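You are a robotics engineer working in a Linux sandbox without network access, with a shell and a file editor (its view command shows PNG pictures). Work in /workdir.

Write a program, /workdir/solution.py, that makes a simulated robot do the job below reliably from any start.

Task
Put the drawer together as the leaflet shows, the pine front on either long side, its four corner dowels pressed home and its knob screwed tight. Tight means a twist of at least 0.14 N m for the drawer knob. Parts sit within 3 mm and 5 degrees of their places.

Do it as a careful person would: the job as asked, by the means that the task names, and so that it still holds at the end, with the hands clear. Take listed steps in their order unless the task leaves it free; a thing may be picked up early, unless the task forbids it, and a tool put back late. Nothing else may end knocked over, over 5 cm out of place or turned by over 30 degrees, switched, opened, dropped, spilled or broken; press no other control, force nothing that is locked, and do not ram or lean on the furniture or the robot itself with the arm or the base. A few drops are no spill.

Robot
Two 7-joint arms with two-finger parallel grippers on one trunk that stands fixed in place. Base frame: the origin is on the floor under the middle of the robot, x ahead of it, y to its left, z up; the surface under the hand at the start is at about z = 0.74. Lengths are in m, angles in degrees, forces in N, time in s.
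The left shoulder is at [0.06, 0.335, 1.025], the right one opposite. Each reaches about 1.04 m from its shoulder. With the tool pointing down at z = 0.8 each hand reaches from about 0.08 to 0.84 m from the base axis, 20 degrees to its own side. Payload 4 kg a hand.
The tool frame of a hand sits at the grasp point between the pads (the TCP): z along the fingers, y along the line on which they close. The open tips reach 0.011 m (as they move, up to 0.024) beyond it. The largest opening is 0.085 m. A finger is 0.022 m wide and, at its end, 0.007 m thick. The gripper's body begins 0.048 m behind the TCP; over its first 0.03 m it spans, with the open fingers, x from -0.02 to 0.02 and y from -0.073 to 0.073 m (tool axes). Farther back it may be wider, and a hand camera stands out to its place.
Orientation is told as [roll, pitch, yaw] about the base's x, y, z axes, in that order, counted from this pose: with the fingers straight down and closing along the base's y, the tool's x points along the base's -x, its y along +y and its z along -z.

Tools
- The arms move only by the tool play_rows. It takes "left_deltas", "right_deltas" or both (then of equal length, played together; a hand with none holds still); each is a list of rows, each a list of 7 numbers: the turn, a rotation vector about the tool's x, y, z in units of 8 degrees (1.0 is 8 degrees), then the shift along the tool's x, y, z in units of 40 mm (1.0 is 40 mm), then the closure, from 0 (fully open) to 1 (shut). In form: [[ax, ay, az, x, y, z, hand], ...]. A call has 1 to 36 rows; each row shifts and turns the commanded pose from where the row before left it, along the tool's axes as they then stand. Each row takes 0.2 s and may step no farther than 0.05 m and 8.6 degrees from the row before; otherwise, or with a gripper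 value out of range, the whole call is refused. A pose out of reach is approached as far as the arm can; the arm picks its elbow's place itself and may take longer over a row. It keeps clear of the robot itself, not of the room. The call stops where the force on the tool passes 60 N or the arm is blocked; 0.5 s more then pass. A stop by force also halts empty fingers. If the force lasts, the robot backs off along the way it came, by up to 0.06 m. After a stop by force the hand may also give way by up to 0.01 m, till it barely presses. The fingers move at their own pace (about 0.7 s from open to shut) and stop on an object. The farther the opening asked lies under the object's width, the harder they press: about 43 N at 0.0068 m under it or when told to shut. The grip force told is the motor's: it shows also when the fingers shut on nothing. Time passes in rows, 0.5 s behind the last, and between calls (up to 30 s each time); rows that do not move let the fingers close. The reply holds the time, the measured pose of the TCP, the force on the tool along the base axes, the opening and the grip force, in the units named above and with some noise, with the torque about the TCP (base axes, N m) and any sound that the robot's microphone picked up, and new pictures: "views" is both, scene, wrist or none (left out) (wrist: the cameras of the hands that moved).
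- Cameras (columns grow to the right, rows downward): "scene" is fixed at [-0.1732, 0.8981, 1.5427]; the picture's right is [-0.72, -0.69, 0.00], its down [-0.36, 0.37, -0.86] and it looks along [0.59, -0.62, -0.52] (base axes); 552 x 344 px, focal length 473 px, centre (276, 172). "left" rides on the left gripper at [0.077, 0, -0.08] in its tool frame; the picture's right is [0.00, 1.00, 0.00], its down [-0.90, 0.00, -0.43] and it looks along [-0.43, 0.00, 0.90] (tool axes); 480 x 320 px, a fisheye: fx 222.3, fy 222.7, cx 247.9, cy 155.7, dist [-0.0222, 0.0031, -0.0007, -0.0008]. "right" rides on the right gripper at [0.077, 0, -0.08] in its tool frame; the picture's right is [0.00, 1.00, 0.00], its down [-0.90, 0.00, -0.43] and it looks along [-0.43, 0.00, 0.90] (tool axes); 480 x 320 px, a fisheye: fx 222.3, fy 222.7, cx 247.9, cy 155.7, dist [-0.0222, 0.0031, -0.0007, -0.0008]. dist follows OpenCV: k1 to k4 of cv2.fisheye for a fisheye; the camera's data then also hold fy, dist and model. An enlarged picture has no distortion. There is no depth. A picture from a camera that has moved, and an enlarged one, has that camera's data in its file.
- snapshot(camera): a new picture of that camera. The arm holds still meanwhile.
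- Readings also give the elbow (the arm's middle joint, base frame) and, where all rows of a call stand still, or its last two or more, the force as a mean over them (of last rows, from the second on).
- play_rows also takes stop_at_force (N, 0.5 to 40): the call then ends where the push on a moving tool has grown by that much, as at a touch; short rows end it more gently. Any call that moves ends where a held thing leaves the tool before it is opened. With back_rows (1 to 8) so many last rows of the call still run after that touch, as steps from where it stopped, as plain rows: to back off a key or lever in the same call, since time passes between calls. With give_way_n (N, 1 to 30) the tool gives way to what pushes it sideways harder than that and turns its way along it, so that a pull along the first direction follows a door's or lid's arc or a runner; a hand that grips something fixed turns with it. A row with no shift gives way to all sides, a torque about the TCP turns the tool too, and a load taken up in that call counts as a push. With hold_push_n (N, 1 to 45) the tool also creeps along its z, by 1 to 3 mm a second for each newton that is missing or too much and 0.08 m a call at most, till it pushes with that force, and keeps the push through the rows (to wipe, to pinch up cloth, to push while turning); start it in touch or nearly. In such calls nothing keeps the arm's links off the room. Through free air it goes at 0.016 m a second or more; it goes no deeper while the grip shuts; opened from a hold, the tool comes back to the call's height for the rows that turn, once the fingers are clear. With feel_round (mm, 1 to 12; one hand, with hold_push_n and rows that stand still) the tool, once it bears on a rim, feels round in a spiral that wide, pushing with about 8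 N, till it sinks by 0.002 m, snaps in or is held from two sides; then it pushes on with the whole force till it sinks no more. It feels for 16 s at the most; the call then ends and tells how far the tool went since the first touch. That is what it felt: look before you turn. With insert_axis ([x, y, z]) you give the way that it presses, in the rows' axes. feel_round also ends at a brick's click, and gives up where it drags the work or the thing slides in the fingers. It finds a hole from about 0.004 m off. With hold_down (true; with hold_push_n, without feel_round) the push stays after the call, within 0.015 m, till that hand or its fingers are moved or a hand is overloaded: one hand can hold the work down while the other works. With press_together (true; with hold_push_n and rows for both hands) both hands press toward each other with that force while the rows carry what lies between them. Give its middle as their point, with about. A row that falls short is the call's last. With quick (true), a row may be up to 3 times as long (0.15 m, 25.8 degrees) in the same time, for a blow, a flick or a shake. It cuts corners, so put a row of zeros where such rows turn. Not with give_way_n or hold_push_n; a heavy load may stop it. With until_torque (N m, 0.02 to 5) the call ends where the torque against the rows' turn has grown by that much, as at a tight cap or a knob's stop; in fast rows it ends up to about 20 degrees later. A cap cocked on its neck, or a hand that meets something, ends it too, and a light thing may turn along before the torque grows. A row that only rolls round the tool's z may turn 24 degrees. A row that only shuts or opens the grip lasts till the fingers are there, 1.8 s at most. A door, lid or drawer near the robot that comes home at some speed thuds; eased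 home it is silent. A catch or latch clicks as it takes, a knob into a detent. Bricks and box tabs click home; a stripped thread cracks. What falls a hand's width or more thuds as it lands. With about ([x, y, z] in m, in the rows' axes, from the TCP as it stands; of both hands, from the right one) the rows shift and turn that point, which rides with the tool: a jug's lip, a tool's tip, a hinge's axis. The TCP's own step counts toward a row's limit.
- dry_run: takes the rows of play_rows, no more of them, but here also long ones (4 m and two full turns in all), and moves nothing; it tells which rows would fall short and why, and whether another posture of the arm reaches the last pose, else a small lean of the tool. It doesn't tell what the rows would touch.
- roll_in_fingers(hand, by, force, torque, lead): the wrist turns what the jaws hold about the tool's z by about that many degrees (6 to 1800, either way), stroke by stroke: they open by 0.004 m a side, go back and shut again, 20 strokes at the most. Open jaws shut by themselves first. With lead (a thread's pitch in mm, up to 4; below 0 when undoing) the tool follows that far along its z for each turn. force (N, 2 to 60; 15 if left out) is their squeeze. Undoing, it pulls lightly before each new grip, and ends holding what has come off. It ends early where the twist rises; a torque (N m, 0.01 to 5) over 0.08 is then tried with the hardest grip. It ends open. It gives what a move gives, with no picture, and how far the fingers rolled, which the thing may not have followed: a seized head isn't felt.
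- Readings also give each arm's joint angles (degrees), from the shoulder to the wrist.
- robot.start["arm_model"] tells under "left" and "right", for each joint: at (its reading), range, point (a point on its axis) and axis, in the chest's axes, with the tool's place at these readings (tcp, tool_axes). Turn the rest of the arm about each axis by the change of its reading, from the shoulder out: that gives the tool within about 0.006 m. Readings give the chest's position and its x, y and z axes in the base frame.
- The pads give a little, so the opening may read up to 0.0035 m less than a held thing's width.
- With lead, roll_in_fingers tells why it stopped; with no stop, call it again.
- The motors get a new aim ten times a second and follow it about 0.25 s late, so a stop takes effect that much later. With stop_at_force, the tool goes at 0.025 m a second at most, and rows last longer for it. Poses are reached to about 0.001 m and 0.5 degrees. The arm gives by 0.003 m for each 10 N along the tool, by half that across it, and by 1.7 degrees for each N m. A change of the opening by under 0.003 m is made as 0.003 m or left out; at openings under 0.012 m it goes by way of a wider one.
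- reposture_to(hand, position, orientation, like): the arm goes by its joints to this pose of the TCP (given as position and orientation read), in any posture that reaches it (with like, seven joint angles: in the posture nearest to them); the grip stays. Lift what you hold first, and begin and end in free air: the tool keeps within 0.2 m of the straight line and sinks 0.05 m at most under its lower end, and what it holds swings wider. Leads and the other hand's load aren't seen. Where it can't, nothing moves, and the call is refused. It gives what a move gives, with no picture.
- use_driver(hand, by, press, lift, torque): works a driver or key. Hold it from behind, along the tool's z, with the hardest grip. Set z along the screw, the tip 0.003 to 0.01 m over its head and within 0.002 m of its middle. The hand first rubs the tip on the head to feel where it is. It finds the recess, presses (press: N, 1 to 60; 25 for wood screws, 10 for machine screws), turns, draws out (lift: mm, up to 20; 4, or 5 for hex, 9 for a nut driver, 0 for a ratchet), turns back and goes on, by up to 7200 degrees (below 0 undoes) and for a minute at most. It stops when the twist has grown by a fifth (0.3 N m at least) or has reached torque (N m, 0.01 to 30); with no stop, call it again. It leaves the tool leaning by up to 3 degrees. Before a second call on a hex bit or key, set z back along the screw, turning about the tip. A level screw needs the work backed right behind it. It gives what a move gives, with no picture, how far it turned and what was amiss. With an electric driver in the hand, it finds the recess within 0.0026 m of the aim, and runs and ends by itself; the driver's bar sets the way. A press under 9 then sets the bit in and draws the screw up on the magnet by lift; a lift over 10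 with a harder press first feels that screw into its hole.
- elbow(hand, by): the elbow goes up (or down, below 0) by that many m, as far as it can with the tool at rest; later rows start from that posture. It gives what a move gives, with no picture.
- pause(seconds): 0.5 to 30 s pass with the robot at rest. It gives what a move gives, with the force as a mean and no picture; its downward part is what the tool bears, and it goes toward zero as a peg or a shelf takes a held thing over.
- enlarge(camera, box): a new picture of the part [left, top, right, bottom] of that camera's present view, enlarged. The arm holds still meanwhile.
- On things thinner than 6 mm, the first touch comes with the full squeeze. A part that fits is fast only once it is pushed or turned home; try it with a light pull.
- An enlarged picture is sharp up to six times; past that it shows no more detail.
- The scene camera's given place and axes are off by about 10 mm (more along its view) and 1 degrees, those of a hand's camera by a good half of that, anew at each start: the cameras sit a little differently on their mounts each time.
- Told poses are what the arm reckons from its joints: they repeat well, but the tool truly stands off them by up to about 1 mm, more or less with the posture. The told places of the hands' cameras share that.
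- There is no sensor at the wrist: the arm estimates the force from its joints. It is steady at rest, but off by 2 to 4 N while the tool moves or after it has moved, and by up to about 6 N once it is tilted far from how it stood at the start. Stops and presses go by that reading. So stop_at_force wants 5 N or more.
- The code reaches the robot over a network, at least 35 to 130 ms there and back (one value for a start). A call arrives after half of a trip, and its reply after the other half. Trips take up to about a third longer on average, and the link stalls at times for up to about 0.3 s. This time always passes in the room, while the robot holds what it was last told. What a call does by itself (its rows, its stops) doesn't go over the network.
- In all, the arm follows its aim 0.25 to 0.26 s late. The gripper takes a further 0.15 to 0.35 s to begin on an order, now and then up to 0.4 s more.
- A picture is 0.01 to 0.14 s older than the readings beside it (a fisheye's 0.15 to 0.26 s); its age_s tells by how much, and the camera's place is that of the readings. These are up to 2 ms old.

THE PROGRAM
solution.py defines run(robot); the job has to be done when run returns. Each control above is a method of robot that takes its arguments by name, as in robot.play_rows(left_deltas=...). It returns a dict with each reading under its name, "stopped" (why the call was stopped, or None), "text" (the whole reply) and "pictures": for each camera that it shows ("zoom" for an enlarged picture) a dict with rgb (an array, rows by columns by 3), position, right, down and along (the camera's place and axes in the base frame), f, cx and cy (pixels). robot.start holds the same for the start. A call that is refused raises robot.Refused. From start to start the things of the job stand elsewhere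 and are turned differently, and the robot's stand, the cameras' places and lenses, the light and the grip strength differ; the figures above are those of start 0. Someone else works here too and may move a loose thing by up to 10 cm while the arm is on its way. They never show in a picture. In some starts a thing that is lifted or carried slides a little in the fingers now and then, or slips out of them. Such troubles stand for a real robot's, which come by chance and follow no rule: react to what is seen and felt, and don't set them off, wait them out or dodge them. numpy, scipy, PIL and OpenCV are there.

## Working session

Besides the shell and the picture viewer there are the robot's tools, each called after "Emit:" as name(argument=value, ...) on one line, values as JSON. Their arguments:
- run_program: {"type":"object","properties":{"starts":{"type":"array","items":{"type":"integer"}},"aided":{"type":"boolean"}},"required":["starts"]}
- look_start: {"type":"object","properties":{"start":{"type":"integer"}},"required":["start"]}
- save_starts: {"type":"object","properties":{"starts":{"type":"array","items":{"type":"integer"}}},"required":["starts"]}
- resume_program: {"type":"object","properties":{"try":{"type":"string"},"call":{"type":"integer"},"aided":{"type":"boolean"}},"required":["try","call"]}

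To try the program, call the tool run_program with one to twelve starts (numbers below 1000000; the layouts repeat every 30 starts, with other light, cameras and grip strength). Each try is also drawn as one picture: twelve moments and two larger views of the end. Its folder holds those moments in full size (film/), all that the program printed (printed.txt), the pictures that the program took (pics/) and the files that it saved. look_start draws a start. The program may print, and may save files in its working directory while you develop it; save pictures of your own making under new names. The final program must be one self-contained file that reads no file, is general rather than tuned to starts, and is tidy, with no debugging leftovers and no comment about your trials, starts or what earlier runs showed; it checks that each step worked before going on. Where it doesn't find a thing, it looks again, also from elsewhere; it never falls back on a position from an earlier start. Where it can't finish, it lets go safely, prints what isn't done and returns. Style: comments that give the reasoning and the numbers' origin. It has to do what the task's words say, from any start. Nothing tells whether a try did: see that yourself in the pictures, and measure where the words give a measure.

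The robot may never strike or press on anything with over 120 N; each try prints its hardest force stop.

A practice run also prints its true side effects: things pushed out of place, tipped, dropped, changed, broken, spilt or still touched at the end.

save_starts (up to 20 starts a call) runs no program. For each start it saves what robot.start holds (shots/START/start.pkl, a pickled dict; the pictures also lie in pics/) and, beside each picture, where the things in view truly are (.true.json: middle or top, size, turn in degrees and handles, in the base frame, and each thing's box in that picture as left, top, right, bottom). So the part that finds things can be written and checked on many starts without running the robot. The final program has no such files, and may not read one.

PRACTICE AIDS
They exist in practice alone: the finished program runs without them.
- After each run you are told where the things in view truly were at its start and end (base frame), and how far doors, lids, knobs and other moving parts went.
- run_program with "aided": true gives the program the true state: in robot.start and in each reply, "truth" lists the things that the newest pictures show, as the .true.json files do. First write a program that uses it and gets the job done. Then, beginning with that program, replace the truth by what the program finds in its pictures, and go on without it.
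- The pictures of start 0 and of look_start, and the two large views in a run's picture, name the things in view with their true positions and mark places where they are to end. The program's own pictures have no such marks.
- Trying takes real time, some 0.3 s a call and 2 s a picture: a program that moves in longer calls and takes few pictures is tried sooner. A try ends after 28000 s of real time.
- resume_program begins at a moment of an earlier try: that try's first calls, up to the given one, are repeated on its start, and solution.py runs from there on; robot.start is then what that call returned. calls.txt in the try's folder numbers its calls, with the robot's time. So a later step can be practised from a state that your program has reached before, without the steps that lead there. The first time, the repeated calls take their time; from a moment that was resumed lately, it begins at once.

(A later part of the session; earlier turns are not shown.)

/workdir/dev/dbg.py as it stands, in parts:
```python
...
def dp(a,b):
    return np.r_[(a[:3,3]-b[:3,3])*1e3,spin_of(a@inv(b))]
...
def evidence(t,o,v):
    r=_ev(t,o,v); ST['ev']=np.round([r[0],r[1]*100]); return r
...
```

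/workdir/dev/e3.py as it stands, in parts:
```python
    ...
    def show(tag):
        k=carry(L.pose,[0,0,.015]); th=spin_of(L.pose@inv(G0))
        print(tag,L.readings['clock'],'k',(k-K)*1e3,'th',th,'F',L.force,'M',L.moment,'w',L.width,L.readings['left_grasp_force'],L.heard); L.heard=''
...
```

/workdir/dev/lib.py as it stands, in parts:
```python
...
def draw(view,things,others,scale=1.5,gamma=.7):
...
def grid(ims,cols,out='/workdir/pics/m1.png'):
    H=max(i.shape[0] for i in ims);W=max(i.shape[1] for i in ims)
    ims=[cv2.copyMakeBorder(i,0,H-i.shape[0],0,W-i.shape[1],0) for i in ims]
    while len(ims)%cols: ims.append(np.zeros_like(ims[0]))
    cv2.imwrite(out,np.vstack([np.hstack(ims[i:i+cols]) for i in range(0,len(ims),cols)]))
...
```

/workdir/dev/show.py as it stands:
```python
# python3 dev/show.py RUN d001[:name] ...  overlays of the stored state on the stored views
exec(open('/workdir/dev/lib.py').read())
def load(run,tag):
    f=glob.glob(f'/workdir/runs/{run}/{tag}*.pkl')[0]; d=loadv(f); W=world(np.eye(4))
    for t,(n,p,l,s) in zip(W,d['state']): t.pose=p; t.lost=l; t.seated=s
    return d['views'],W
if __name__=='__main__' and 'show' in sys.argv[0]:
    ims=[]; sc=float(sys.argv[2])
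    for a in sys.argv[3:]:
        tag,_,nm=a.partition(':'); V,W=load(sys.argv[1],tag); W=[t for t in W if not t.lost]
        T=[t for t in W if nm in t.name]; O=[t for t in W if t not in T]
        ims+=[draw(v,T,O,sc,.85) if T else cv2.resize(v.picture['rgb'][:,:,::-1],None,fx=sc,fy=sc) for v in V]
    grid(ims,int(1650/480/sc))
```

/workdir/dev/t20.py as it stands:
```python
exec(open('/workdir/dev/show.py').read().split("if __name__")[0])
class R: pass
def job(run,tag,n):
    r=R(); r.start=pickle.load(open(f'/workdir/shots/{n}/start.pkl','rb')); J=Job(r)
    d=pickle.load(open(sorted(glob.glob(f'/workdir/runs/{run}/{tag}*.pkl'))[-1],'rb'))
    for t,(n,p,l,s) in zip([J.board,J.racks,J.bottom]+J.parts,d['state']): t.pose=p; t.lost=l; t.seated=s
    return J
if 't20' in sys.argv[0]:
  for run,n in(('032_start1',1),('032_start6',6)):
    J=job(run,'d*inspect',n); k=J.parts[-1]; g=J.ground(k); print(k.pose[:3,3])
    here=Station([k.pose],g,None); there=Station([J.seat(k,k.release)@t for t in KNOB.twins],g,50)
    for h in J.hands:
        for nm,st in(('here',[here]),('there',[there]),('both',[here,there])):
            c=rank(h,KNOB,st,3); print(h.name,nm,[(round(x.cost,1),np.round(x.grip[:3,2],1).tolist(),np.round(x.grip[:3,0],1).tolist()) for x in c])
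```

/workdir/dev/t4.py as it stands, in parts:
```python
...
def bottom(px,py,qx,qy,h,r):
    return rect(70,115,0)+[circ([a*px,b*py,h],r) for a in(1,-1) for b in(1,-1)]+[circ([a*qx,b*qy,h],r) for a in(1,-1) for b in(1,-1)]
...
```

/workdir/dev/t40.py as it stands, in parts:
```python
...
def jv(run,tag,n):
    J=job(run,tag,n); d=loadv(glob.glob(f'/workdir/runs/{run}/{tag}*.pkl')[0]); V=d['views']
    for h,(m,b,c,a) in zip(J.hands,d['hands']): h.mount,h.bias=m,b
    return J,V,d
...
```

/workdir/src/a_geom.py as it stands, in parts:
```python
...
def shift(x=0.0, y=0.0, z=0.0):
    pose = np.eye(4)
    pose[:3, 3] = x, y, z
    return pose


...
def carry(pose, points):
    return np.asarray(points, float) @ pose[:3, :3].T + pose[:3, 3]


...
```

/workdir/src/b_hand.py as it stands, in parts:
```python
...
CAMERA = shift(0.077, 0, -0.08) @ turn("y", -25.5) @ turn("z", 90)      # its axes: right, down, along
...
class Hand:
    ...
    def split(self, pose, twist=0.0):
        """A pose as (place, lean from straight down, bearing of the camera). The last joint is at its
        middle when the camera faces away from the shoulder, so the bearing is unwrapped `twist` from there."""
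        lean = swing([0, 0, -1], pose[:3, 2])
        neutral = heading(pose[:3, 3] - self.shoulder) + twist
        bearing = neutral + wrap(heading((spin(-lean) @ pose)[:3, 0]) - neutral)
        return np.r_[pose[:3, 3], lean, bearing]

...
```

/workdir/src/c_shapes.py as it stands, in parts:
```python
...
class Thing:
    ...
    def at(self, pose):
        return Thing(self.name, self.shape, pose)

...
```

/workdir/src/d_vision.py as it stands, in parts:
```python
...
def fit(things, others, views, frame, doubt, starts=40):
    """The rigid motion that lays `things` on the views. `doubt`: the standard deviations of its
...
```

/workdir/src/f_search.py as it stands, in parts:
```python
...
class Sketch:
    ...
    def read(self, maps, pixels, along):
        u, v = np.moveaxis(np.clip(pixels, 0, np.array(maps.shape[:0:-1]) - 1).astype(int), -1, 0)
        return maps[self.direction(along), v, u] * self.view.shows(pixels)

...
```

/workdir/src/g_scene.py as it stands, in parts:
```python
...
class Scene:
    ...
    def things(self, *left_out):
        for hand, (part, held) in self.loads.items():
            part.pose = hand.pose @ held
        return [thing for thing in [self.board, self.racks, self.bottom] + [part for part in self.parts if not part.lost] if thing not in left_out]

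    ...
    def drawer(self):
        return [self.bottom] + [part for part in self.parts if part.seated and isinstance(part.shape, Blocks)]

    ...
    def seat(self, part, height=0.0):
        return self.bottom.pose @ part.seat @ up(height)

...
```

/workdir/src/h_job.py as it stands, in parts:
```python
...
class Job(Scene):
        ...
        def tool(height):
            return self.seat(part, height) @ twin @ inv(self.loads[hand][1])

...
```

```bash
cd /workdir; grep -n "INSTALL\|RECOVER\|SHOVE\|follow\|stop \|seek\|LOST\|set down" runs/044_start96/log.txt | grep -v "push on the tool\|the push" | cut -c1-170 | awk '!/follow/ || /follow.*[1-9]\.[0-9].*\] \[/' | head -120
```

```text
12:[82 209s 119r]   confirm trough LOST [ 0.  0.  0.  0.  0. -0.] [428.  30.] 
13:[82 209s 124r]   seek trough ('[796.   40.1 764.3] x[   5 -100    0] z[  0   0 100]', [428.29, 0.9]) d001_seek
17:[93 242s 142r] INSTALL right side [749.8 277.2 782.5] x[100   0   0] z[  0  -1 100]
22:[104 264s 159r]   follow bottom [ 2.3  0.4  0.   0.  -0.  -0.2] [93. 50. 66.]
31:[118 278s 174r] INSTALL left side [749.8 325.1 782.5] x[-100    0    0] z[  0   0 100]
36:[129 296s 186r]   follow bottom [-1.6 -1.1 -0.  -0.  -0.   0.2] [59. 19. 66.]
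44:[141 307s 198r] INSTALL back [ 670.1 -230.   782.7] x[100   0   0] z[  0   0 100]
49:[154 336s 221r]   follow bottom [-1.3  0.2 -0.  -0.  -0.   0. ] [233.  65.  82.]
57:[167 350s 242r] INSTALL front [ 670.  -300.   773.4] x[100   0   0] z[  0 100  -1]
74:[210 421s 317r] INSTALL dowel 1 [714.8 184.  781.1] x[100   0   0] z[  0   0 100]
79:[222 447s 337r]   follow bottom [ 2.2  0.3 -0.   0.  -0.  -0.4] [196.  38.  53.]
88:[237 461s 359r]    stop left stopped in row 5 (left hand): the force on the tool changed by as much as w F [0.1 1.3 0.3] w 6.1
92:[241 481s 402r]    stop left stopped in row 4 (left hand): the force on the tool changed by as much as w F [-0.2  1.3  2.4] w 6.1
93:[243 481s 404r]   follow bottom [-0.3  1.2  0.   0.  -0.  -0. ] [158.  24.  47.]
100:[255 494s 421r]    stop left stopped in row 6 (left hand): the force on the tool changed by as much as w F [0.6 2.5 1.2] w 6.1
104:[259 515s 465r]    stop left stopped in row 5 (left hand): the force on the tool changed by as much as w F [0.5 2.3 0.8] w 6.1
113:[270 524s 479r]    stop left stopped in row 6 (left hand): the force on the tool changed by as much as w F [ 0.1  1.1 -1.7] w 6.1
117:[274 545s 525r]    stop left stopped in row 10 (left hand): the force on the tool changed by as much as  F [0.2 0.8 0. ] w 6.1
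129:[294 566s 549r]    stop left stopped in row 11 (left hand): the force on the tool changed by as much as  F [1.2 2.5 0. ] w 6.1
135:[300 586s 598r] RECOVER dowel 1 Mishap('the dowel 1 is not in the fingers as it should be')
136:[301 588s 602r]  set down left [432.7 122.  786.5] lean[2.4 0.4] b-74
140:[314 611s 617r]   follow bottom [-3.5 -0.  -0.  -0.   0.   0.5] [429.  27.  64.]
141:[314 611s 622r]   seek dowel 1 ('[430.5 135.8 741.8] x[  -1    2 -100] z[-25  97   2]', [38.19, 0.84]) d035_seek
142:[314 611s 622r] INSTALL dowel 1 [430.5 135.8 741.8] x[  -1    2 -100] z[-25  97   2]
143:[314 611s 624r]  SHOVE dowel 1 [-183.9  125.2  -22.6] d036_shove
144:[322 656s 685r] RECOVER dowel 1 Mishap('the dowel 1 had to be moved for a better grip')
148:[331 670s 701r]   seek dowel 1 ('[415.2 131.3 741.5] x[   0    0 -100] z[ 25 -97   0]', [38.35, 0.83]) d037_seek
149:[331 670s 701r] INSTALL dowel 1 [415.2 131.3 741.5] x[   0    0 -100] z[ 25 -97   0]
150:[331 670s 703r]  SHOVE dowel 1 [-199.2  120.7  -22.9] d038_shove
151:[339 713s 763r] RECOVER dowel 1 Mishap('the dowel 1 had to be moved for a better grip')
155:[348 729s 779r]   seek dowel 1 ('[397.5 127.4 741.4] x[  -2    8 -100] z[-23  97   8]', [40.48, 0.78]) d039_seek
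156:[348 729s 779r] INSTALL dowel 1 [397.5 127.4 741.4] x[  -2    8 -100] z[-23  97   8]
165:[375 793s 829r]   follow bottom [ 1.3 -0.3 -0.  -0.  -0.   0.1] [173.  42.  56.]
173:[390 815s 851r]    stop right stopped in row 16 (right hand): the force on the tool changed by as much as F [-0.4 -1.7  0.3] w 0.0
176:[395 823s 865r] INSTALL dowel 2 [764.9 184.  781. ] x[100   0   0] z[  0   0 100]
181:[407 848s 884r]   follow bottom [ 2.  -3.9 -0.  -0.  -0.  -0.5] [99. 13. 82.]
188:[424 876s 913r]    stop right stopped in row 10 (right hand): the force on the tool changed by as much as F [-0.3 -1.1  0.9] w 0.0
189:[433 889s 947r]    stop right stopped in row 2 (right hand): the arm was blocked (hand on something outside); the commanded pose is now the measured one F [-2.8 -0.7 
192:[438 898s 954r]   follow bottom [-2.1  5.4 -0.  -0.  -0.   1.1] [103.  12.  72.]
194:[440 902s 959r]    stop right stopped in row 10 (right hand): the force on the tool changed by as much as F [-0.4 -1.   1.3] w 0.0
197:[445 910s 973r] INSTALL dowel 3 [764.9 222.1 781. ] x[100   0   0] z[  0   0 100]
202:[457 932s 994r]   follow bottom [ 2.5 -2.3 -0.   0.   0.  -0.5] [92.  9. 56.]
209:[468 948s 1015r]    stop left stopped in row 9 (left hand): the force on the tool changed by as much as w F [0.7 0.2 1.6] w 0.0
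212:[473 955s 1030r] INSTALL dowel 4 [714.8 222.  781. ] x[100   0   0] z[  0   0 100]
224:[498 991s 1067r]    stop left stopped in row 9 (left hand): the force on the tool changed by as much as w F [ 0.5  1.5 -0.2] w 0.0
227:[503 998s 1083r] INSTALL long divider 1 [ 670.3 -150.1  780.3] x[100   0   0] z[  0   1 100]
240:[532 1047s 1131r] INSTALL long divider 2 [ 670.3 -188.   780.4] x[100   0   0] z[  0   0 100]
253:[558 1091s 1177r] INSTALL short divider 1 [584.9 210.9 780.4] x[100   0   0] z[  0   0 100]
264:[582 1133s 1215r]    stop left stopped in row 8 (left hand): the force on the tool changed by as much as w F [ 1.6  2.  -0.5] w 6.1
267:[585 1146s 1253r]    stop left stopped in row 2 (left hand): it sank and bears again, or is held from two  F [0.2 2.  0.6] w 6.1
269:[586 1148s 1257r]    stop left stopped in row 5 (left hand): the force on the tool changed by as much as w F [-0.2  2.4  0.1] w 6.1
273:[591 1152s 1274r]   follow bottom [ 3.2 -3.1 -0.  -0.  -0.  -0.4] [408.  38.  44.]
285:[613 1184s 1319r]    stop left stopped in row 6 (left hand): the force on the tool changed by as much as w F [ 0.   2.  -1.5] w 6.1
288:[616 1193s 1348r]    stop left stopped in row 2 (left hand): it sank and bears again, or is held from two  F [ 2.   0.3 -0.2] w 6.1
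291:[621 1196s 1357r]   follow bottom [ 2.6 -3.3  0.   0.  -0.  -0.5] [315.  24.  46.]
293:[621 1196s 1357r] RECOVER short divider 1 Mishap('the short divider 1 is not in its place')
295:[633 1225s 1374r]   follow racks [ 1.3 -0.6 -0.   0.   0.  -0.1] [984.  52.  63.]
296:[633 1225s 1374r]   follow bottom [-2.2  2.9  0.   0.   0.   0. ] [1440.   25.   58.]
297:[633 1225s 1380r]   seek short divider 1 ('[616.1 -66.9 785.8] x[100   0   0] z[  0   1 100]', [94.41, 0.81]) d072_seek
298:[633 1225s 1381r] INSTALL short divider 1 [616.1 -66.9 785.8] x[100   0   0] z[  0   1 100]
302:[638 1246s 1392r] INSTALL short divider 2 [586.8 248.4 780.5] x[100   0   0] z[  0   0 100]
314:[660 1284s 1426r]    stop left stopped in row 8 (left hand): the force on the tool changed by as much as w F [-0.5  0.8  0.1] w 6.1
318:[663 1290s 1447r]    stop left stopped in row 2 (left hand): it sank and bears again, or is held from two  F [-0.8  0.   0.2] w 6.1
320:[664 1291s 1451r]    stop left stopped in row 5 (left hand): the force on the tool changed by as much as w F [-0.5  1.  -0.1] w 6.1
329:[679 1305s 1474r]    stop left stopped in row 7 (left hand): the force on the tool changed by as much as w F [0.6 1.5 1.2] w 6.1
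334:[683 1326s 1538r]    stop left stopped in row 10 (left hand): the force on the tool changed by as much as  F [1.4 2.4 2. ] w 6.1
344:[698 1339s 1560r]    stop left stopped in row 6 (left hand): the force on the tool changed by as much as w F [-1.2  1.5  1.4] w 6.1
349:[702 1360s 1630r]    stop left stopped in row 4 (left hand): the force on the tool changed by as much as w F [1.2 1.7 1.5] w 6.1
359:[714 1375s 1660r]    stop left stopped in row 5 (left hand): the force on the tool changed by as much as w F [1.8 2.2 0.8] w 6.1
363:[717 1393s 1717r]    stop left stopped in row 2 (left hand): it sank and bears again, or is held from two  F [0.6 1.3 0.5] w 6.1
365:[718 1394s 1721r]    stop left stopped in row 5 (left hand): the force on the tool changed by as much as w F [0.  1.3 0.7] w 6.1
372:[724 1403s 1743r] RECOVER short divider 2 Mishap('the short divider 2 does not go in')
373:[725 1404s 1745r]  set down left [419.4 -98.  777.8] lean[-36.4 -20.6] b-60
374:[728 1415s 1755r]    stop left stopped in row 6 (left hand): the force on the tool changed by as much as w F [-0.2  2.1  2.4] w 6.1
377:[741 1443s 1772r]   follow racks [-0.8  1.1 -0.   0.   0.  -0.1] [541.  39.  61.]
379:[741 1443s 1777r]   seek short divider 2 NOT FOUND d091_seek
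383:[749 1464s 1793r]   seek short divider 2 ('[ 425.2 -105.9  762.9] x[-50  87   0] z[  0   0 100]', [226.15, 0.82]) d092_seek
384:[749 1464s 1793r] INSTALL short divider 2 [ 425.2 -105.9  762.9] x[-50  87   0] z[  0   0 100]
394:[768 1502s 1823r]    stop right stopped in row 6 (right hand): the force on the tool changed by as much as  F [-1.1 -1.5 -0.4] w 6.1
401:[776 1527s 1897r] INSTALL short divider 3 [586.7 287.6 780.6] x[100   0   0] z[  0   0 100]
413:[796 1562s 1928r]    stop left stopped in row 7 (left hand): the force on the tool changed by as much as w F [1.1 1.6 0. ] w 6.1
417:[799 1570s 1947r]    stop left stopped in row 2 (left hand): it sank and bears again, or is held from two  F [0.6 0.1 0.6] w 6.1
419:[800 1572s 1951r]    stop left stopped in row 4 (left hand): the force on the tool changed by as much as w F [0.  1.3 2.1] w 6.1
436:[824 1601s 2001r] RECOVER short divider 3 Mishap('the short divider 3 is not in its place')
440:[837 1634s 2026r]   seek short divider 3 ('[614.4  36.8 786.2] x[100   1   0] z[  0   1 100]', [96.9, 0.83]) d105_seek
441:[837 1634s 2026r] INSTALL short divider 3 [614.4  36.8 786.2] x[100   1   0] z[  0   1 100]
443:[841 1649s 2034r]   follow bottom [ 3.3 -3.8 -0.  -0.   0.  -0.4] [381.  30.  50.]
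446:[841 1649s 2034r] INSTALL short divider 4 [584.3 324.9 780.6] x[100   0   0] z[  0  -1 100]
453:[858 1683s 2062r]   follow bottom [-3.3  3.3 -0.   0.  -0.   0.4] [370.  31.  51.]
463:[872 1698s 2078r]    stop left stopped in row 6 (left hand): the force on the tool changed by as much as w F [0.7 2.7 0.3] w 6.1
468:[876 1709s 2111r]    stop left stopped in row 4 (left hand): the force on the tool changed by as much as w F [1.6 0.1 0.5] w 6.1
478:[891 1725s 2133r]    stop left stopped in row 6 (left hand): the force on the tool changed by as much as w F [1.  2.4 0.6] w 6.1
482:[894 1740s 2175r]    stop left stopped in row 2 (left hand): it sank and bears again, or is held from two  F [1.2 1.8 0.6] w 6.1
484:[895 1741s 2178r]    stop left stopped in row 4 (left hand): the force on the tool changed by as much as w F [-0.7  1.   0.6] w 6.1
494:[909 1755s 2197r]    stop left stopped in row 6 (left hand): the force on the tool changed by as much as w F [ 1.   1.9 -0.3] w 6.1
499:[913 1774s 2256r]    stop left stopped in row 4 (left hand): the force on the tool changed by as much as w F [1.6 1.4 1. ] w 6.1
509:[924 1783s 2272r]    stop left stopped in row 6 (left hand): the force on the tool changed by as much as w F [-0.7  0.4  2.1] w 6.1
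513:[927 1797s 2312r]    stop left stopped in row 2 (left hand): it sank and bears again, or is held from two  F [1.1 0.3 0.5] w 6.1
515:[928 1798s 2315r]    stop left stopped in row 4 (left hand): the force on the tool changed by as much as w F [0.8 0.4 0.7] w 6.1
521:[934 1803s 2325r] RECOVER short divider 4 Mishap('the short divider 4 does not go in')
522:[935 1804s 2326r]  set down left [424.2 134.2 788.7] lean[-3.7 -4.3] b-40
523:[937 1810s 2330r]    stop left stopped in row 6 (left hand): the force on the tool changed by as much as w F [-0.7  0.9  1.1] w 6.1
532:[956 1867s 2365r]   seek short divider 4 ('[426.2 132.8 762.8] x[ 77 -64   0] z[  0   0 100]', [238.42, 0.83]) d125_seek
533:[956 1867s 2365r]   confirm knob LOST [ 0.  0.  0.  0. -0.  0.] [59.  5.] 
534:[958 1885s 2393r]   seek knob ('[587.8 162.4 767. ] x[100   0   1] z[ -1  -3 100]', [61.66, 0.75]) d126_seek
535:[958 1885s 2393r] INSTALL short divider 4 [426.2 132.8 762.8] x[ 77 -64   0] z[  0   0 100]
546:[980 1932s 2428r]    stop left stopped in row 6 (left hand): the force on the tool changed by as much as w F [ 0.7 -0.1  1.3] w 6.1
550:[984 1953s 2493r]    stop left stopped in row 4 (left hand): the force on the tool changed by as much as w F [ 1.4 -1.   0.5] w 6.1
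559:[999 1970s 2524r]    stop left stopped in row 7 (left hand): the force on the tool changed by as much as w F [0.9 2.1 1.1] w 6.1
563:[1003 1990s 2588r]    stop left stopped in row 5 (left hand): the force on the tool changed by as much as w F [-2.  1. -1.] w 6.1
572:[1015 2003s 2611r]    stop left stopped in row 5 (left hand): the force on the tool changed by as much as w F [-1.1  2.   1.2] w 6.1
577:[1019 2015s 2647r]    stop left stopped in row 6 (left hand): the force on the tool changed by as much as w F [0.8 1.2 0.3] w 6.1
578:[1021 2015s 2650r]   follow bottom [ 1.1  0.2 -0.   0.  -0.  -0. ] [364.  33.  49.]
587:[1035 2032s 2673r]    stop left stopped in row 6 (left hand): the force on the tool changed by as much as w F [ 0.3  1.2 -0.9] w 6.1
592:[1039 2054s 2737r]    stop left stopped in row 5 (left hand): the force on the tool changed by as much as w F [1.  1.3 1.8] w 6.1
599:[1045 2061s 2755r] RECOVER short divider 4 Mishap('the short divider 4 does not go in')
600:[1046 2062s 2755r]  set down left [423.3  16.  779.4] lean[-7.1  7.5] b40
603:[1052 2089s 2775r]    stop left stopped in row 6 (left hand): the force on the tool changed by as much as w F [0.5 1.7 2.7] w 6.1
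608:[1063 2109s 2793r]   seek short divider 4 ('[421.5  13.1 762.6] x[76 65 -1] z[  1   0 100]', [243.85, 0.8]) d144_seek
609:[1063 2109s 2793r] INSTALL short divider 4 [421.5  13.1 762.6] x[76 65 -1] z[  1   0 100]
```

View /workdir/runs/044_start96/film.png

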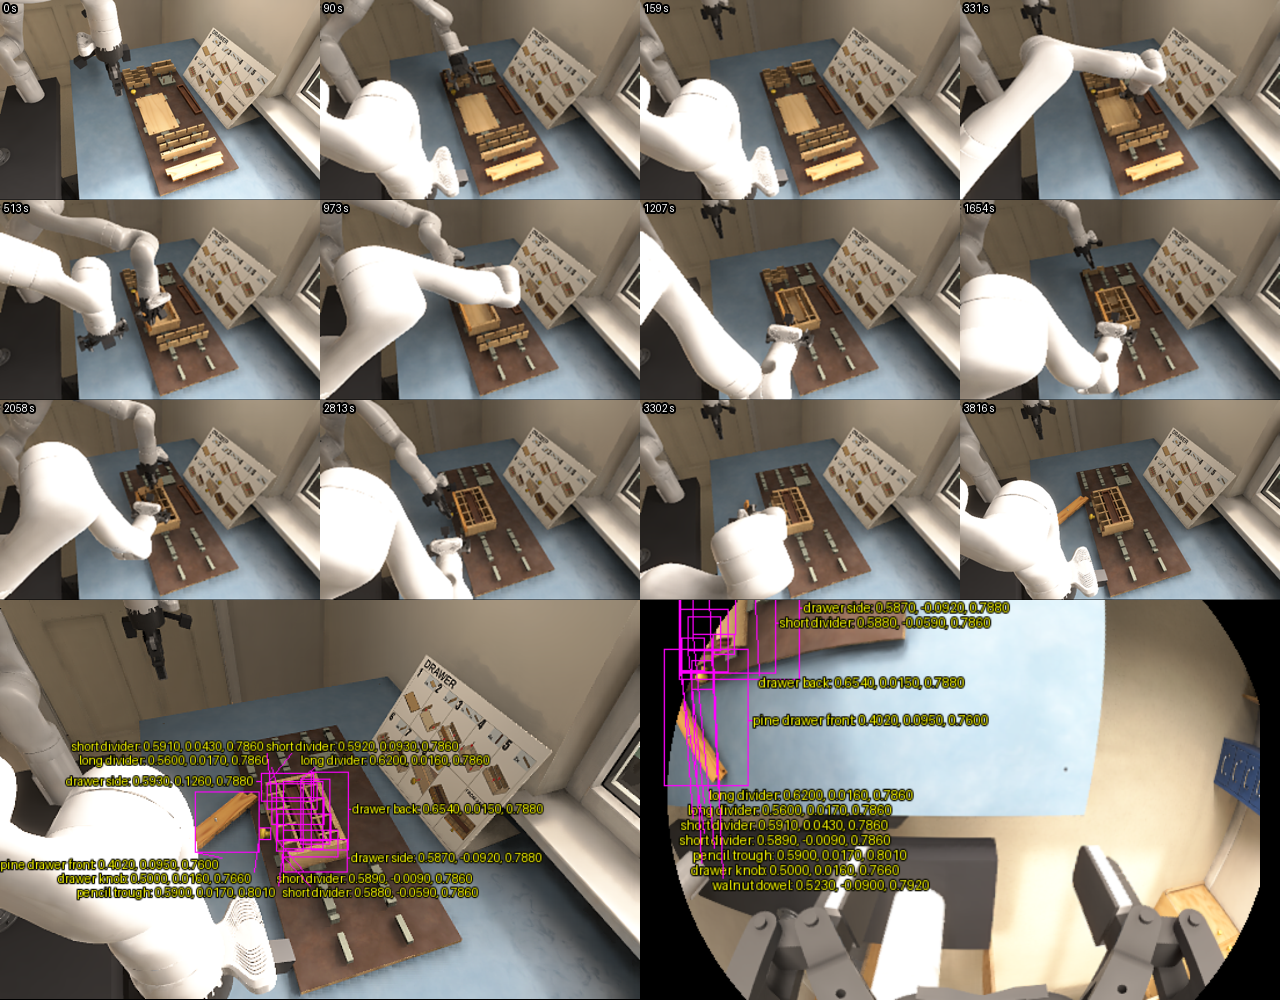

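```bash
cd /workdir && sed -n 1,92p runs/044_start96/log.txt | cut -c1-200
```

```text
[14 36s 20r]   UNWIND right [516.6  35.8 857.1] lean[-14.3 -42.6] b-18 [  71.   46.   17.   95. -128.  -42.   62.]
[16 51s 26r]     reposture_to right [ -77.   45. -106.  110. -137.  -86.  141.] [-33.   5. -17. 111.   2.  64.  15.] [ 1.8 -0.2  0.5 -0.5  0.1  0.4]
[34 92s 50r]   UNWIND left [598.9 106.  857. ] lean[-44.6  -7.6] b-81 [ -7.  47. -13.  94. 126. -45. -58.]
[36 108s 57r]     reposture_to left [  40.    5.   62.  113.  175.  -65. -156.] [-28.   4. -12. 111.   1.  64.  15.] [-0.6  0.1 -0.7  0.3 -0.   0.3]
[63 166s 91r] cal [615.   10.  764.5] x[100   0   0] z[  0   0 100] 0.031107613289762106 [-0.5 -0.2  0.1]
[63 166s 91r]  survey [ 670.1 -220.   764.5]
[72 182s 101r]   follow racks [ 1.   0.5  0.  -0.  -0.  -0.1] [566.  58.  64.]
[72 182s 101r]   follow bottom [ 1.   0.3 -0.   0.   0.  -0.2] [305.  59.  72.]
[72 182s 102r]  survey [670.   10.  764.5]
[82 209s 118r]   follow racks [ 0.4  0.3  0.   0.  -0.   0.1] [896.  60.  62.]
[82 209s 118r]   follow bottom [-0.9 -0.2  0.   0.   0.   0.3] [448.  69.  78.]
[82 209s 119r]   confirm trough LOST [ 0.  0.  0.  0.  0. -0.] [428.  30.] 
[82 209s 124r]   seek trough ('[796.   40.1 764.3] x[   5 -100    0] z[  0   0 100]', [428.29, 0.9]) d001_seek
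[82 209s 124r]  survey [669.9 250.  764.5]
[93 242s 141r]   follow racks [-0.4 -0.2 -0.  -0.  -0.  -0. ] [975.  64.  66.]
[93 242s 141r]   follow bottom [-0.4 -0.5  0.   0.   0.  -0.1] [273.  70.  75.]
[93 242s 142r] INSTALL right side [749.8 277.2 782.5] x[100   0   0] z[  0  -1 100]
[93 242s 143r]  pick cost 1.1 w12 [7. 7.] grip [-6.7  0.  27.5] x[87  0 50] z[ 50   0 -87] | left [743.2 277.  810. ] lean[  0.3 -30. ] b-0 left [608.6 -98.9 816. ] lean[  0. -30.] b0
[95 249s 147r]   confirm right side  [-0.5  0.4 -0.3 -0.2 -0.3 -0. ] [48. 91.] 
[99 255s 150r]   grasp 12.0 [1.3 0.9 0.5]
[102 264s 158r]   watch right [ 663.8 -276.7  912.8] lean[44.3 -7.8] b80
[104 264s 159r]   follow bottom [ 2.3  0.4  0.   0.  -0.  -0.2] [93. 50. 66.]
[104 264s 159r]   sight [ 2.4 -0.1  1.1  0.2 -0.3  0.2] [55. 65.] rel seat [ 0.4  0.1 26.7] d002_sight
[104 264s 159r]   flips [ 8.1 -6.6 -4.2  6. ]
[109 268s 163r]   follow bottom [ 0.1  0.   0.   0.  -0.   0. ] [93. 62. 62.]
[109 268s 163r]   register [ 2.  -0.   0.2  0.  -0.2 -0.2] [ 0.2  0.9 -0.3 -0.1  0.1 -0. ]
[109 268s 163r]   sight [-0.2 -0.3 -0.1  0.   0.5  0.2] [54. 76.] rel seat [-0.4 -0.1 14.7] d003_sight
[114 276s 170r]   let go [ 0.4 -0.1  0.3] [0.8 1.4 2. ]
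[118 278s 173r]   follow bottom [ 0.3 -0.3  0.   0.  -0.   0.2] [75. 61. 65.]
[118 278s 174r]   inspect 0.5 [-0.1 -0.4  0.4  0.3  0.   0.3] [70.7, 0.82] d004_inspect
[118 278s 174r] INSTALL left side [749.8 325.1 782.5] x[-100    0    0] z[  0   0 100]
[118 278s 174r]  pick cost 0.3 w12 [7. 7.] grip [ 6.8  0.  25.4] x[-97   0  26] z[-26   0 -97] | left [743.  325.  807.9] lean[  0.2 -15. ] b0 left [611.3 119.4 813.9] lean[ -0. -15.] b-0
[120 283s 176r]   confirm left side  [-0.5  0.1  0.  -0.3 -0.2  0.1] [53. 92.] 
[124 289s 179r]   grasp 12.0 [-1.6  0.3  0. ]
[127 296s 185r]   watch right [667.4 -58.7 912.6] lean[44.3 -7.8] b80
[129 296s 186r]   follow bottom [-1.6 -1.1 -0.  -0.  -0.   0.2] [59. 19. 66.]
[129 296s 186r]   sight [ 2.5 -0.2  0.5  0.2 -0.2  0.1] [81. 90.] rel seat [ 5.3  0.8 26.2] d005_sight
[129 296s 186r]   flips [32.6  5.1 15.3 23.6]
[134 299s 189r]   follow bottom [ 0.2  0.1 -0.   0.   0.  -0.6] [73. 61. 77.]
[134 299s 189r]   sight [ 0.1  0.1  0.2  0.   0.  -0.1] [69. 85.] rel seat [ 0.5 -0.5 15.1] d006_sight
[137 304s 194r]   let go [0.2 0.3 0. ] [3.6 0.5 3.2]
[141 307s 198r]   follow bottom [-0.  -0.   0.  -0.   0.   0.1] [36. 54. 54.]
[141 307s 198r]   inspect -0.2 [-0.2  0.2 -0.6 -0.1  0.3  0.1] [104.33, 0.81] d007_inspect
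[141 307s 198r] INSTALL back [ 670.1 -230.   782.7] x[100   0   0] z[  0   0 100]
[141 307s 200r]  pick cost 1.3 w12 [7. 7.] grip [-6.7  0.  27.6] x[87  0 50] z[ 50   0 -87] | right [ 663.4 -230.   810.3] lean[ -0. -30.] b-0 right [680.6   2.7 816.1] lean[30.  0.] b90
[143 314s 204r]   confirm back  [ 0.9 -0.3  0.4  0.3  0.  -0.2] [64. 96.] 
[148 321s 208r]   grasp 12.0 [-2.3 -1.2 -1.9]
[152 336s 220r]   watch left [527.9   8.6 880.6] lean[-15.4 -42.3] b-20
[154 336s 221r]   follow bottom [-1.3  0.2 -0.  -0.  -0.   0. ] [233.  65.  82.]
[154 336s 222r]   sight [-0.2 -0.5  0.8 -0.2 -0.  -0.5] [103.  87.] rel seat [ 0.2 -0.1 37.8] d008_sight
[154 336s 222r]   flips [38.  12.3 25.7 26. ]
[160 341s 229r]   follow bottom [-0.1 -0.2 -0.  -0.  -0.  -0.1] [224.  83.  84.]
[160 341s 229r]   sight [ 0.   0.2 -0.2  0.  -0.  -0.1] [101.  86.] rel seat [-0.6  0.1 28.8] d009_sight
[163 348s 239r]   let go [ 0.6  0.1 -0.2] [-0.9 -0.4  1.6]
[167 350s 242r]   follow bottom [ 0.2 -0.2 -0.  -0.  -0.  -0. ] [187.  73.  74.]
[167 350s 242r]   inspect 0.1 [ 0.5  0.1 -0.  -0.1 -0.5  0. ] [106.85, 0.9] d010_inspect
[167 350s 242r] INSTALL front [ 670.  -300.   773.4] x[100   0   0] z[  0 100  -1]
[167 350s 245r]  pick cost 0.9 w48 [7.] grip [-70.3 -15.1   0. ] x[ 97 -26   0] z[26 97  0] | right [ 599.7 -299.8  788.5] lean[ -0.4 -15. ] b-0
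[169 358s 248r]   confirm front  [ 1.3 -0.4  1.1  0.2 -0.  -0.1] [60. 95.] 
[175 366s 254r]   grasp 48.1 [-0.4 -0.4 -0.2]
[176 367s 255r]  handover cost 0.3 grip [-0.2  0.  31.5] x[97  0 26] z[ 26   0 -97] | right [374.7   8.3 909.6] lean[41.6  7.8] b-28 left [441.   31.3 874.8] lean[-44.8  18.9] b14 | left [551.3   9.6 
[182 380s 268r]   sight [-0.  -0.1  1.  -1.7 -0.  -0.6] [107.  79.] rel seat [-128.4   -0.    70.7] d011_sight
[185 382s 270r]   sight [-0.6  0.  -0.2 -0.7 -0.1 -0.2] [101.  83.] rel seat [-128.9    0.1   71.1] d012_sight
[188 387s 275r]   grasp 12.4 [-0.5  3.4  3.6]
[193 403s 293r]   watch right [366.4 -65.1 923.1] lean[29.5 -5.2] b80
[195 403s 294r]   follow bottom [ 0.1 -0.1  0.  -0.  -0.  -0.1] [226.  57.  58.]
[195 403s 294r]   sight [-1.8 -0.4  1.7  1.3 -0.5 -0.1] [126.  86.] rel seat [ 0.1  1.4 38.4] d013_sight
[195 403s 294r]   flips [45.8  3.8 21.4 30.3]
[201 409s 302r]   follow bottom [ 0.3 -0.3 -0.  -0.  -0.  -0.1] [235.  55.  60.]
[201 409s 302r]   sight [-0.1  0.  -0.1  0.2 -0.   0.2] [125.  87.] rel seat [ 0.2 -0.1 28.9] d014_sight
[206 418s 313r]   let go [-0.1 -0.3  0.6] [-0.6  2.   4. ]
[210 421s 317r]   follow bottom [ 0.1 -0.3 -0.   0.   0.   0. ] [255.  55.  57.]
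[210 421s 317r]   inspect 0.6 [-0.9  0.1  0.5 -0.   0.6 -0.1] [153.23, 0.74] d015_inspect
[210 421s 317r] INSTALL dowel 1 [714.8 184.  781.1] x[100   0   0] z[  0   0 100]
[210 421s 318r]  pick cost 1.4 w6 [7. 7.] grip [ 3.8  0.  29.5] x[-97   0  26] z[-26   0 -97] | left [711.1 184.  810.6] lean[  0. -15.] b0 left [550.5 -95.9 841. ] lean[-14.5  -3.9] b-75
[212 427s 321r]   confirm dowel 1  [-0.2  0.1 -0.4 -0.   0.   0. ] [10. 76.] 
[216 433s 325r]   grasp 6.1 [-1.2  2.5  0.1]
[220 447s 336r]   watch right [ 380.8 -200.7  945.6] lean[14.8  2.6] b100
[222 447s 337r]   follow bottom [ 2.2  0.3 -0.   0.  -0.  -0.4] [196.  38.  53.]
[222 447s 337r]   register [ 2.2  0.8  0.5 -0.1 -0.2 -0.2] [ 1.8  0.8 -0.5 -0.2  0.2  0. ]
[222 447s 337r]   sight [-0.1  1.3  1.2  0.7  0.8  0.2] [17. 68.] rel seat [-3.2 -0.8 55.5] d016_sight
[226 450s 340r]   follow bottom [-0.2  0.2  0.   0.  -0.  -0.1] [189.  51.  51.]
[226 450s 341r]   sight [-0.2  0.7 -0.3 -0.1  5.6 -0. ] [16. 65.] rel seat [-0.4 -0.1 46.9] d017_sight
[229 451s 344r]   follow bottom [-0.2 -0.   0.   0.  -0.   0. ] [181.  47.  49.]
[229 451s 344r]   sight [-0.4  0.  -5.6  0.1  2.8  0. ] [16. 69.] rel seat [-0.3  1.3 52. ] d018_sight
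[232 454s 348r]   follow bottom [-0.3  0.5  0.   0.  -0.  -0.1] [186.  47.  47.]
[232 454s 348r]   sight [-0.1 -0.1  0.   0.1 -0.   0. ] [14. 67.] rel seat [ 0.3 -0.5 46.8] d019_sight
[237 461s 359r]    stop left stopped in row 5 (left hand): the force on the tool changed by as much as w F [0.1 1.3 0.3] w 6.1
[239 461s 361r]   follow bottom [-0.4  0.5  0.   0.  -0.  -0.2] [171.  44.  49.]
[239 461s 362r]   sight [-0.1  2.   2.3 -0.1 -3.3 -0.1] [15. 68.] rel seat [-2.3 -0.6 43.2] d020_sight
[240 480s 400r]     the left tool went since the first touch: [-0.0004, 0.0009, -0.0005]
[241 481s 402r]    stop left stopped in row 4 (left hand): the force on the tool changed by as much as w F [-0.2  1.3  2.4] w 6.1
```

```bash
cd /workdir && cat > dev/t52.py <<'EOF'
# overlays of the whole drawer
exec(open('/workdir/dev/show.py').read().split("if __name__")[0])
ims=[]; sc=float(sys.argv[2])
for tag in sys.argv[3:]:
    V,W=load(sys.argv[1],tag); W=[t for t in W if not t.lost]
    T=[W[2]]+[t for t in W[3:] if norm((t.middle-W[2].middle)[:2])<.135]; O=[t for t in W if t not in T]
    ims+=[draw(v,T,O,sc,.85) for v in V]
grid(ims,int(1650/480/sc))
EOF
python3 dev/t52.py 044_start96 1.1 d015 d019 d010
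```

```text
(no output)
```

View /workdir/pics/m1.png

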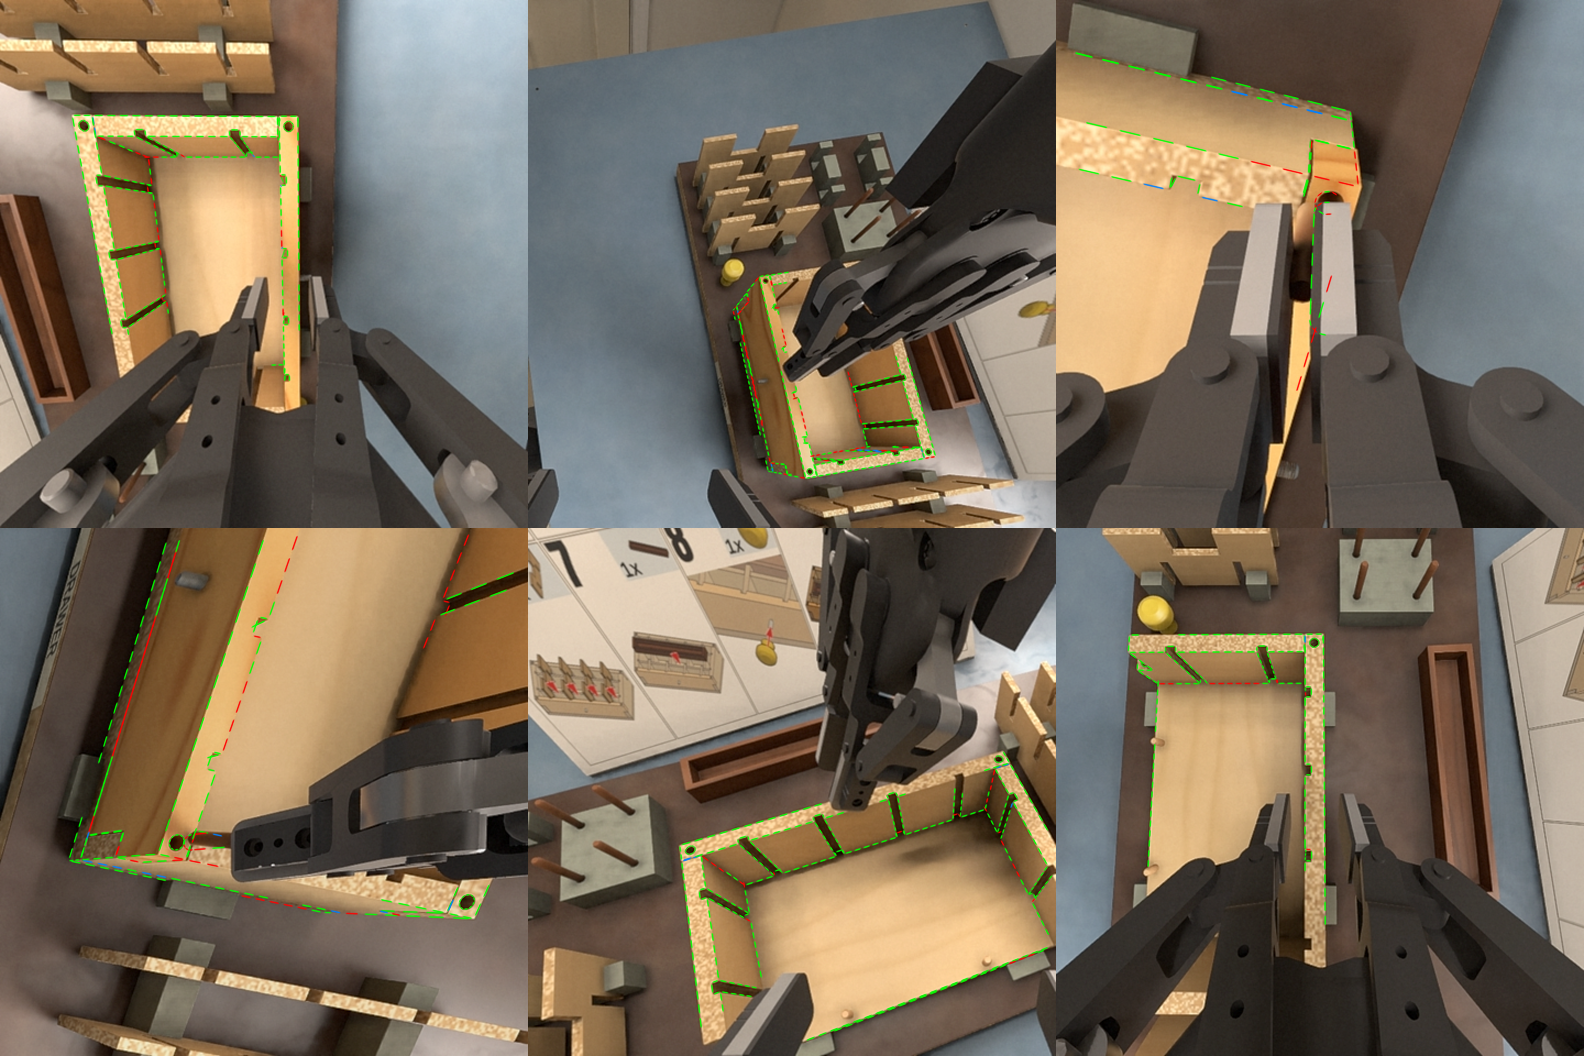

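```bash
cd /workdir && cat > dev/t53.py <<'EOF'
exec(open('/workdir/dev/t40.py').read().split("if 't40'")[0])
def raw(J,V):
    for v in V:
        u,_,w=np.linalg.svd(np.c_[v.picture['right'],v.picture['down'],v.picture['along']]); c=v.tool@CAMERA; c[:3,:3]=u@w; v.camera=v.tool@J.hands[v.name=='right'].mount@inv(v.tool)@c
    return V
if 't53' in sys.argv[0]:
  np.set_printoptions(precision=1)
  J0=job('044_start96','d001',6); B0=shift(.615,.010,.7645); ims=[]
  for tag in ('d002','d005','d008','d010','d013','d015','d016','d019'):
    J,V,d=jv('044_start96',tag,6); V=raw(J,V)
    if tag=='d002': print([dp(h.mount@CAMERA,CAMERA) for h in J.hands])
    J.bottom.pose=B0
    for p in J.parts:
        if p.seated: p.pose=J.seat(p)
    D=J.drawer(); O=J.things(*D)
    for v in V:
        c=carry(v.camera,[0,0,.2]); c=np.r_[np.clip(c[:2],B0[:2,3]-[.07,.115],B0[:2,3]+[.07,.115]),.79]; fr=shift(*c)
        m=fit(D,O,[v],fr,[2,2,2,.3,.3,.3],200); print(tag,v.name,'f',round(v.picture['f']),dp(m@fr,fr),np.round(evidence([t.at(m@t.pose) for t in D],O,[v]),2).tolist(),round(evidence(D,O,[v])[1],2))
        if tag in('d016','d019'): ims.append(draw(v,[t.at(m@t.pose) for t in D],O,1.65,.85))
  grid(ims,2)
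EOF
python3 dev/t53.py
```

```text
[array([ 0.5,  5.3, -4.1, -0.9,  0.2, -0.1]), array([-2.4, -3.4,  1.7,  0.4,  0.1, -0.1])]
d002 left f 245 [-0.3  0.  -0.2 -0.   0.   0.1] [22.0, 0.96] 0.78
d002 right f 478 [ 2.4 -0.3  0.6  0.1 -0.1 -0.1] [71.25, 0.94] 0.44
d005 left f 220 [-1.   0.   0.  -0.   0.   0.3] [21.0, 0.98] 0.75
d005 right f 476 [ 1.7 -0.7  0.2  0.  -0.1  0.1] [38.21, 0.97] 0.34
d008 left f 167 [-0.1 -0.2 -0.  -0.1 -0.2  0.3] [156.34, 0.87] 0.85
d008 right f 192 [ 0.8 -0.8  0.2  0.  -0.   0.1] [72.06, 0.87] 0.64
d010 left f 291 [-0.1 -0.3 -0.1 -0.1 -0.4  0.2] [112.33, 0.83] 0.74
d010 right f 208 [ 1.  -1.1  0.1  0.  -0.   0.1] [72.39, 0.87] 0.51
d013 left f 183 [ 0.3 -0.4 -0.2 -0.1 -0.2 -0.1] [112.21, 0.85] 0.69
d013 right f 176 [ 2.7 -1.5  1.   0.2 -0.  -0.3] [116.36, 0.77] 0.32
d015 left f 186 [ 0.6 -0.8 -0.6 -0.  -0.2  0.1] [116.8, 0.86] 0.68
d015 right f 182 [ 2.6 -1.5  1.   0.2 -0.1 -0.3] [108.69, 0.77] 0.29
d016 left f 816 [-0.1 -0.5 -1.1  0.2 -0.3 -0. ] [38.89, 0.75] 0.41
d016 right f 470 [ 1.4 -0.4  1.3  0.4 -0.2 -0.2] [154.96, 0.67] 0.26
d019 left f 602 [-0.2 -0.6 -0.7  0.2 -0.2 -0.1] [37.57, 0.75] 0.34
d019 right f 483 [ 1.4 -0.3  1.1  0.4 -0.2 -0.3] [146.1, 0.64] 0.27
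```

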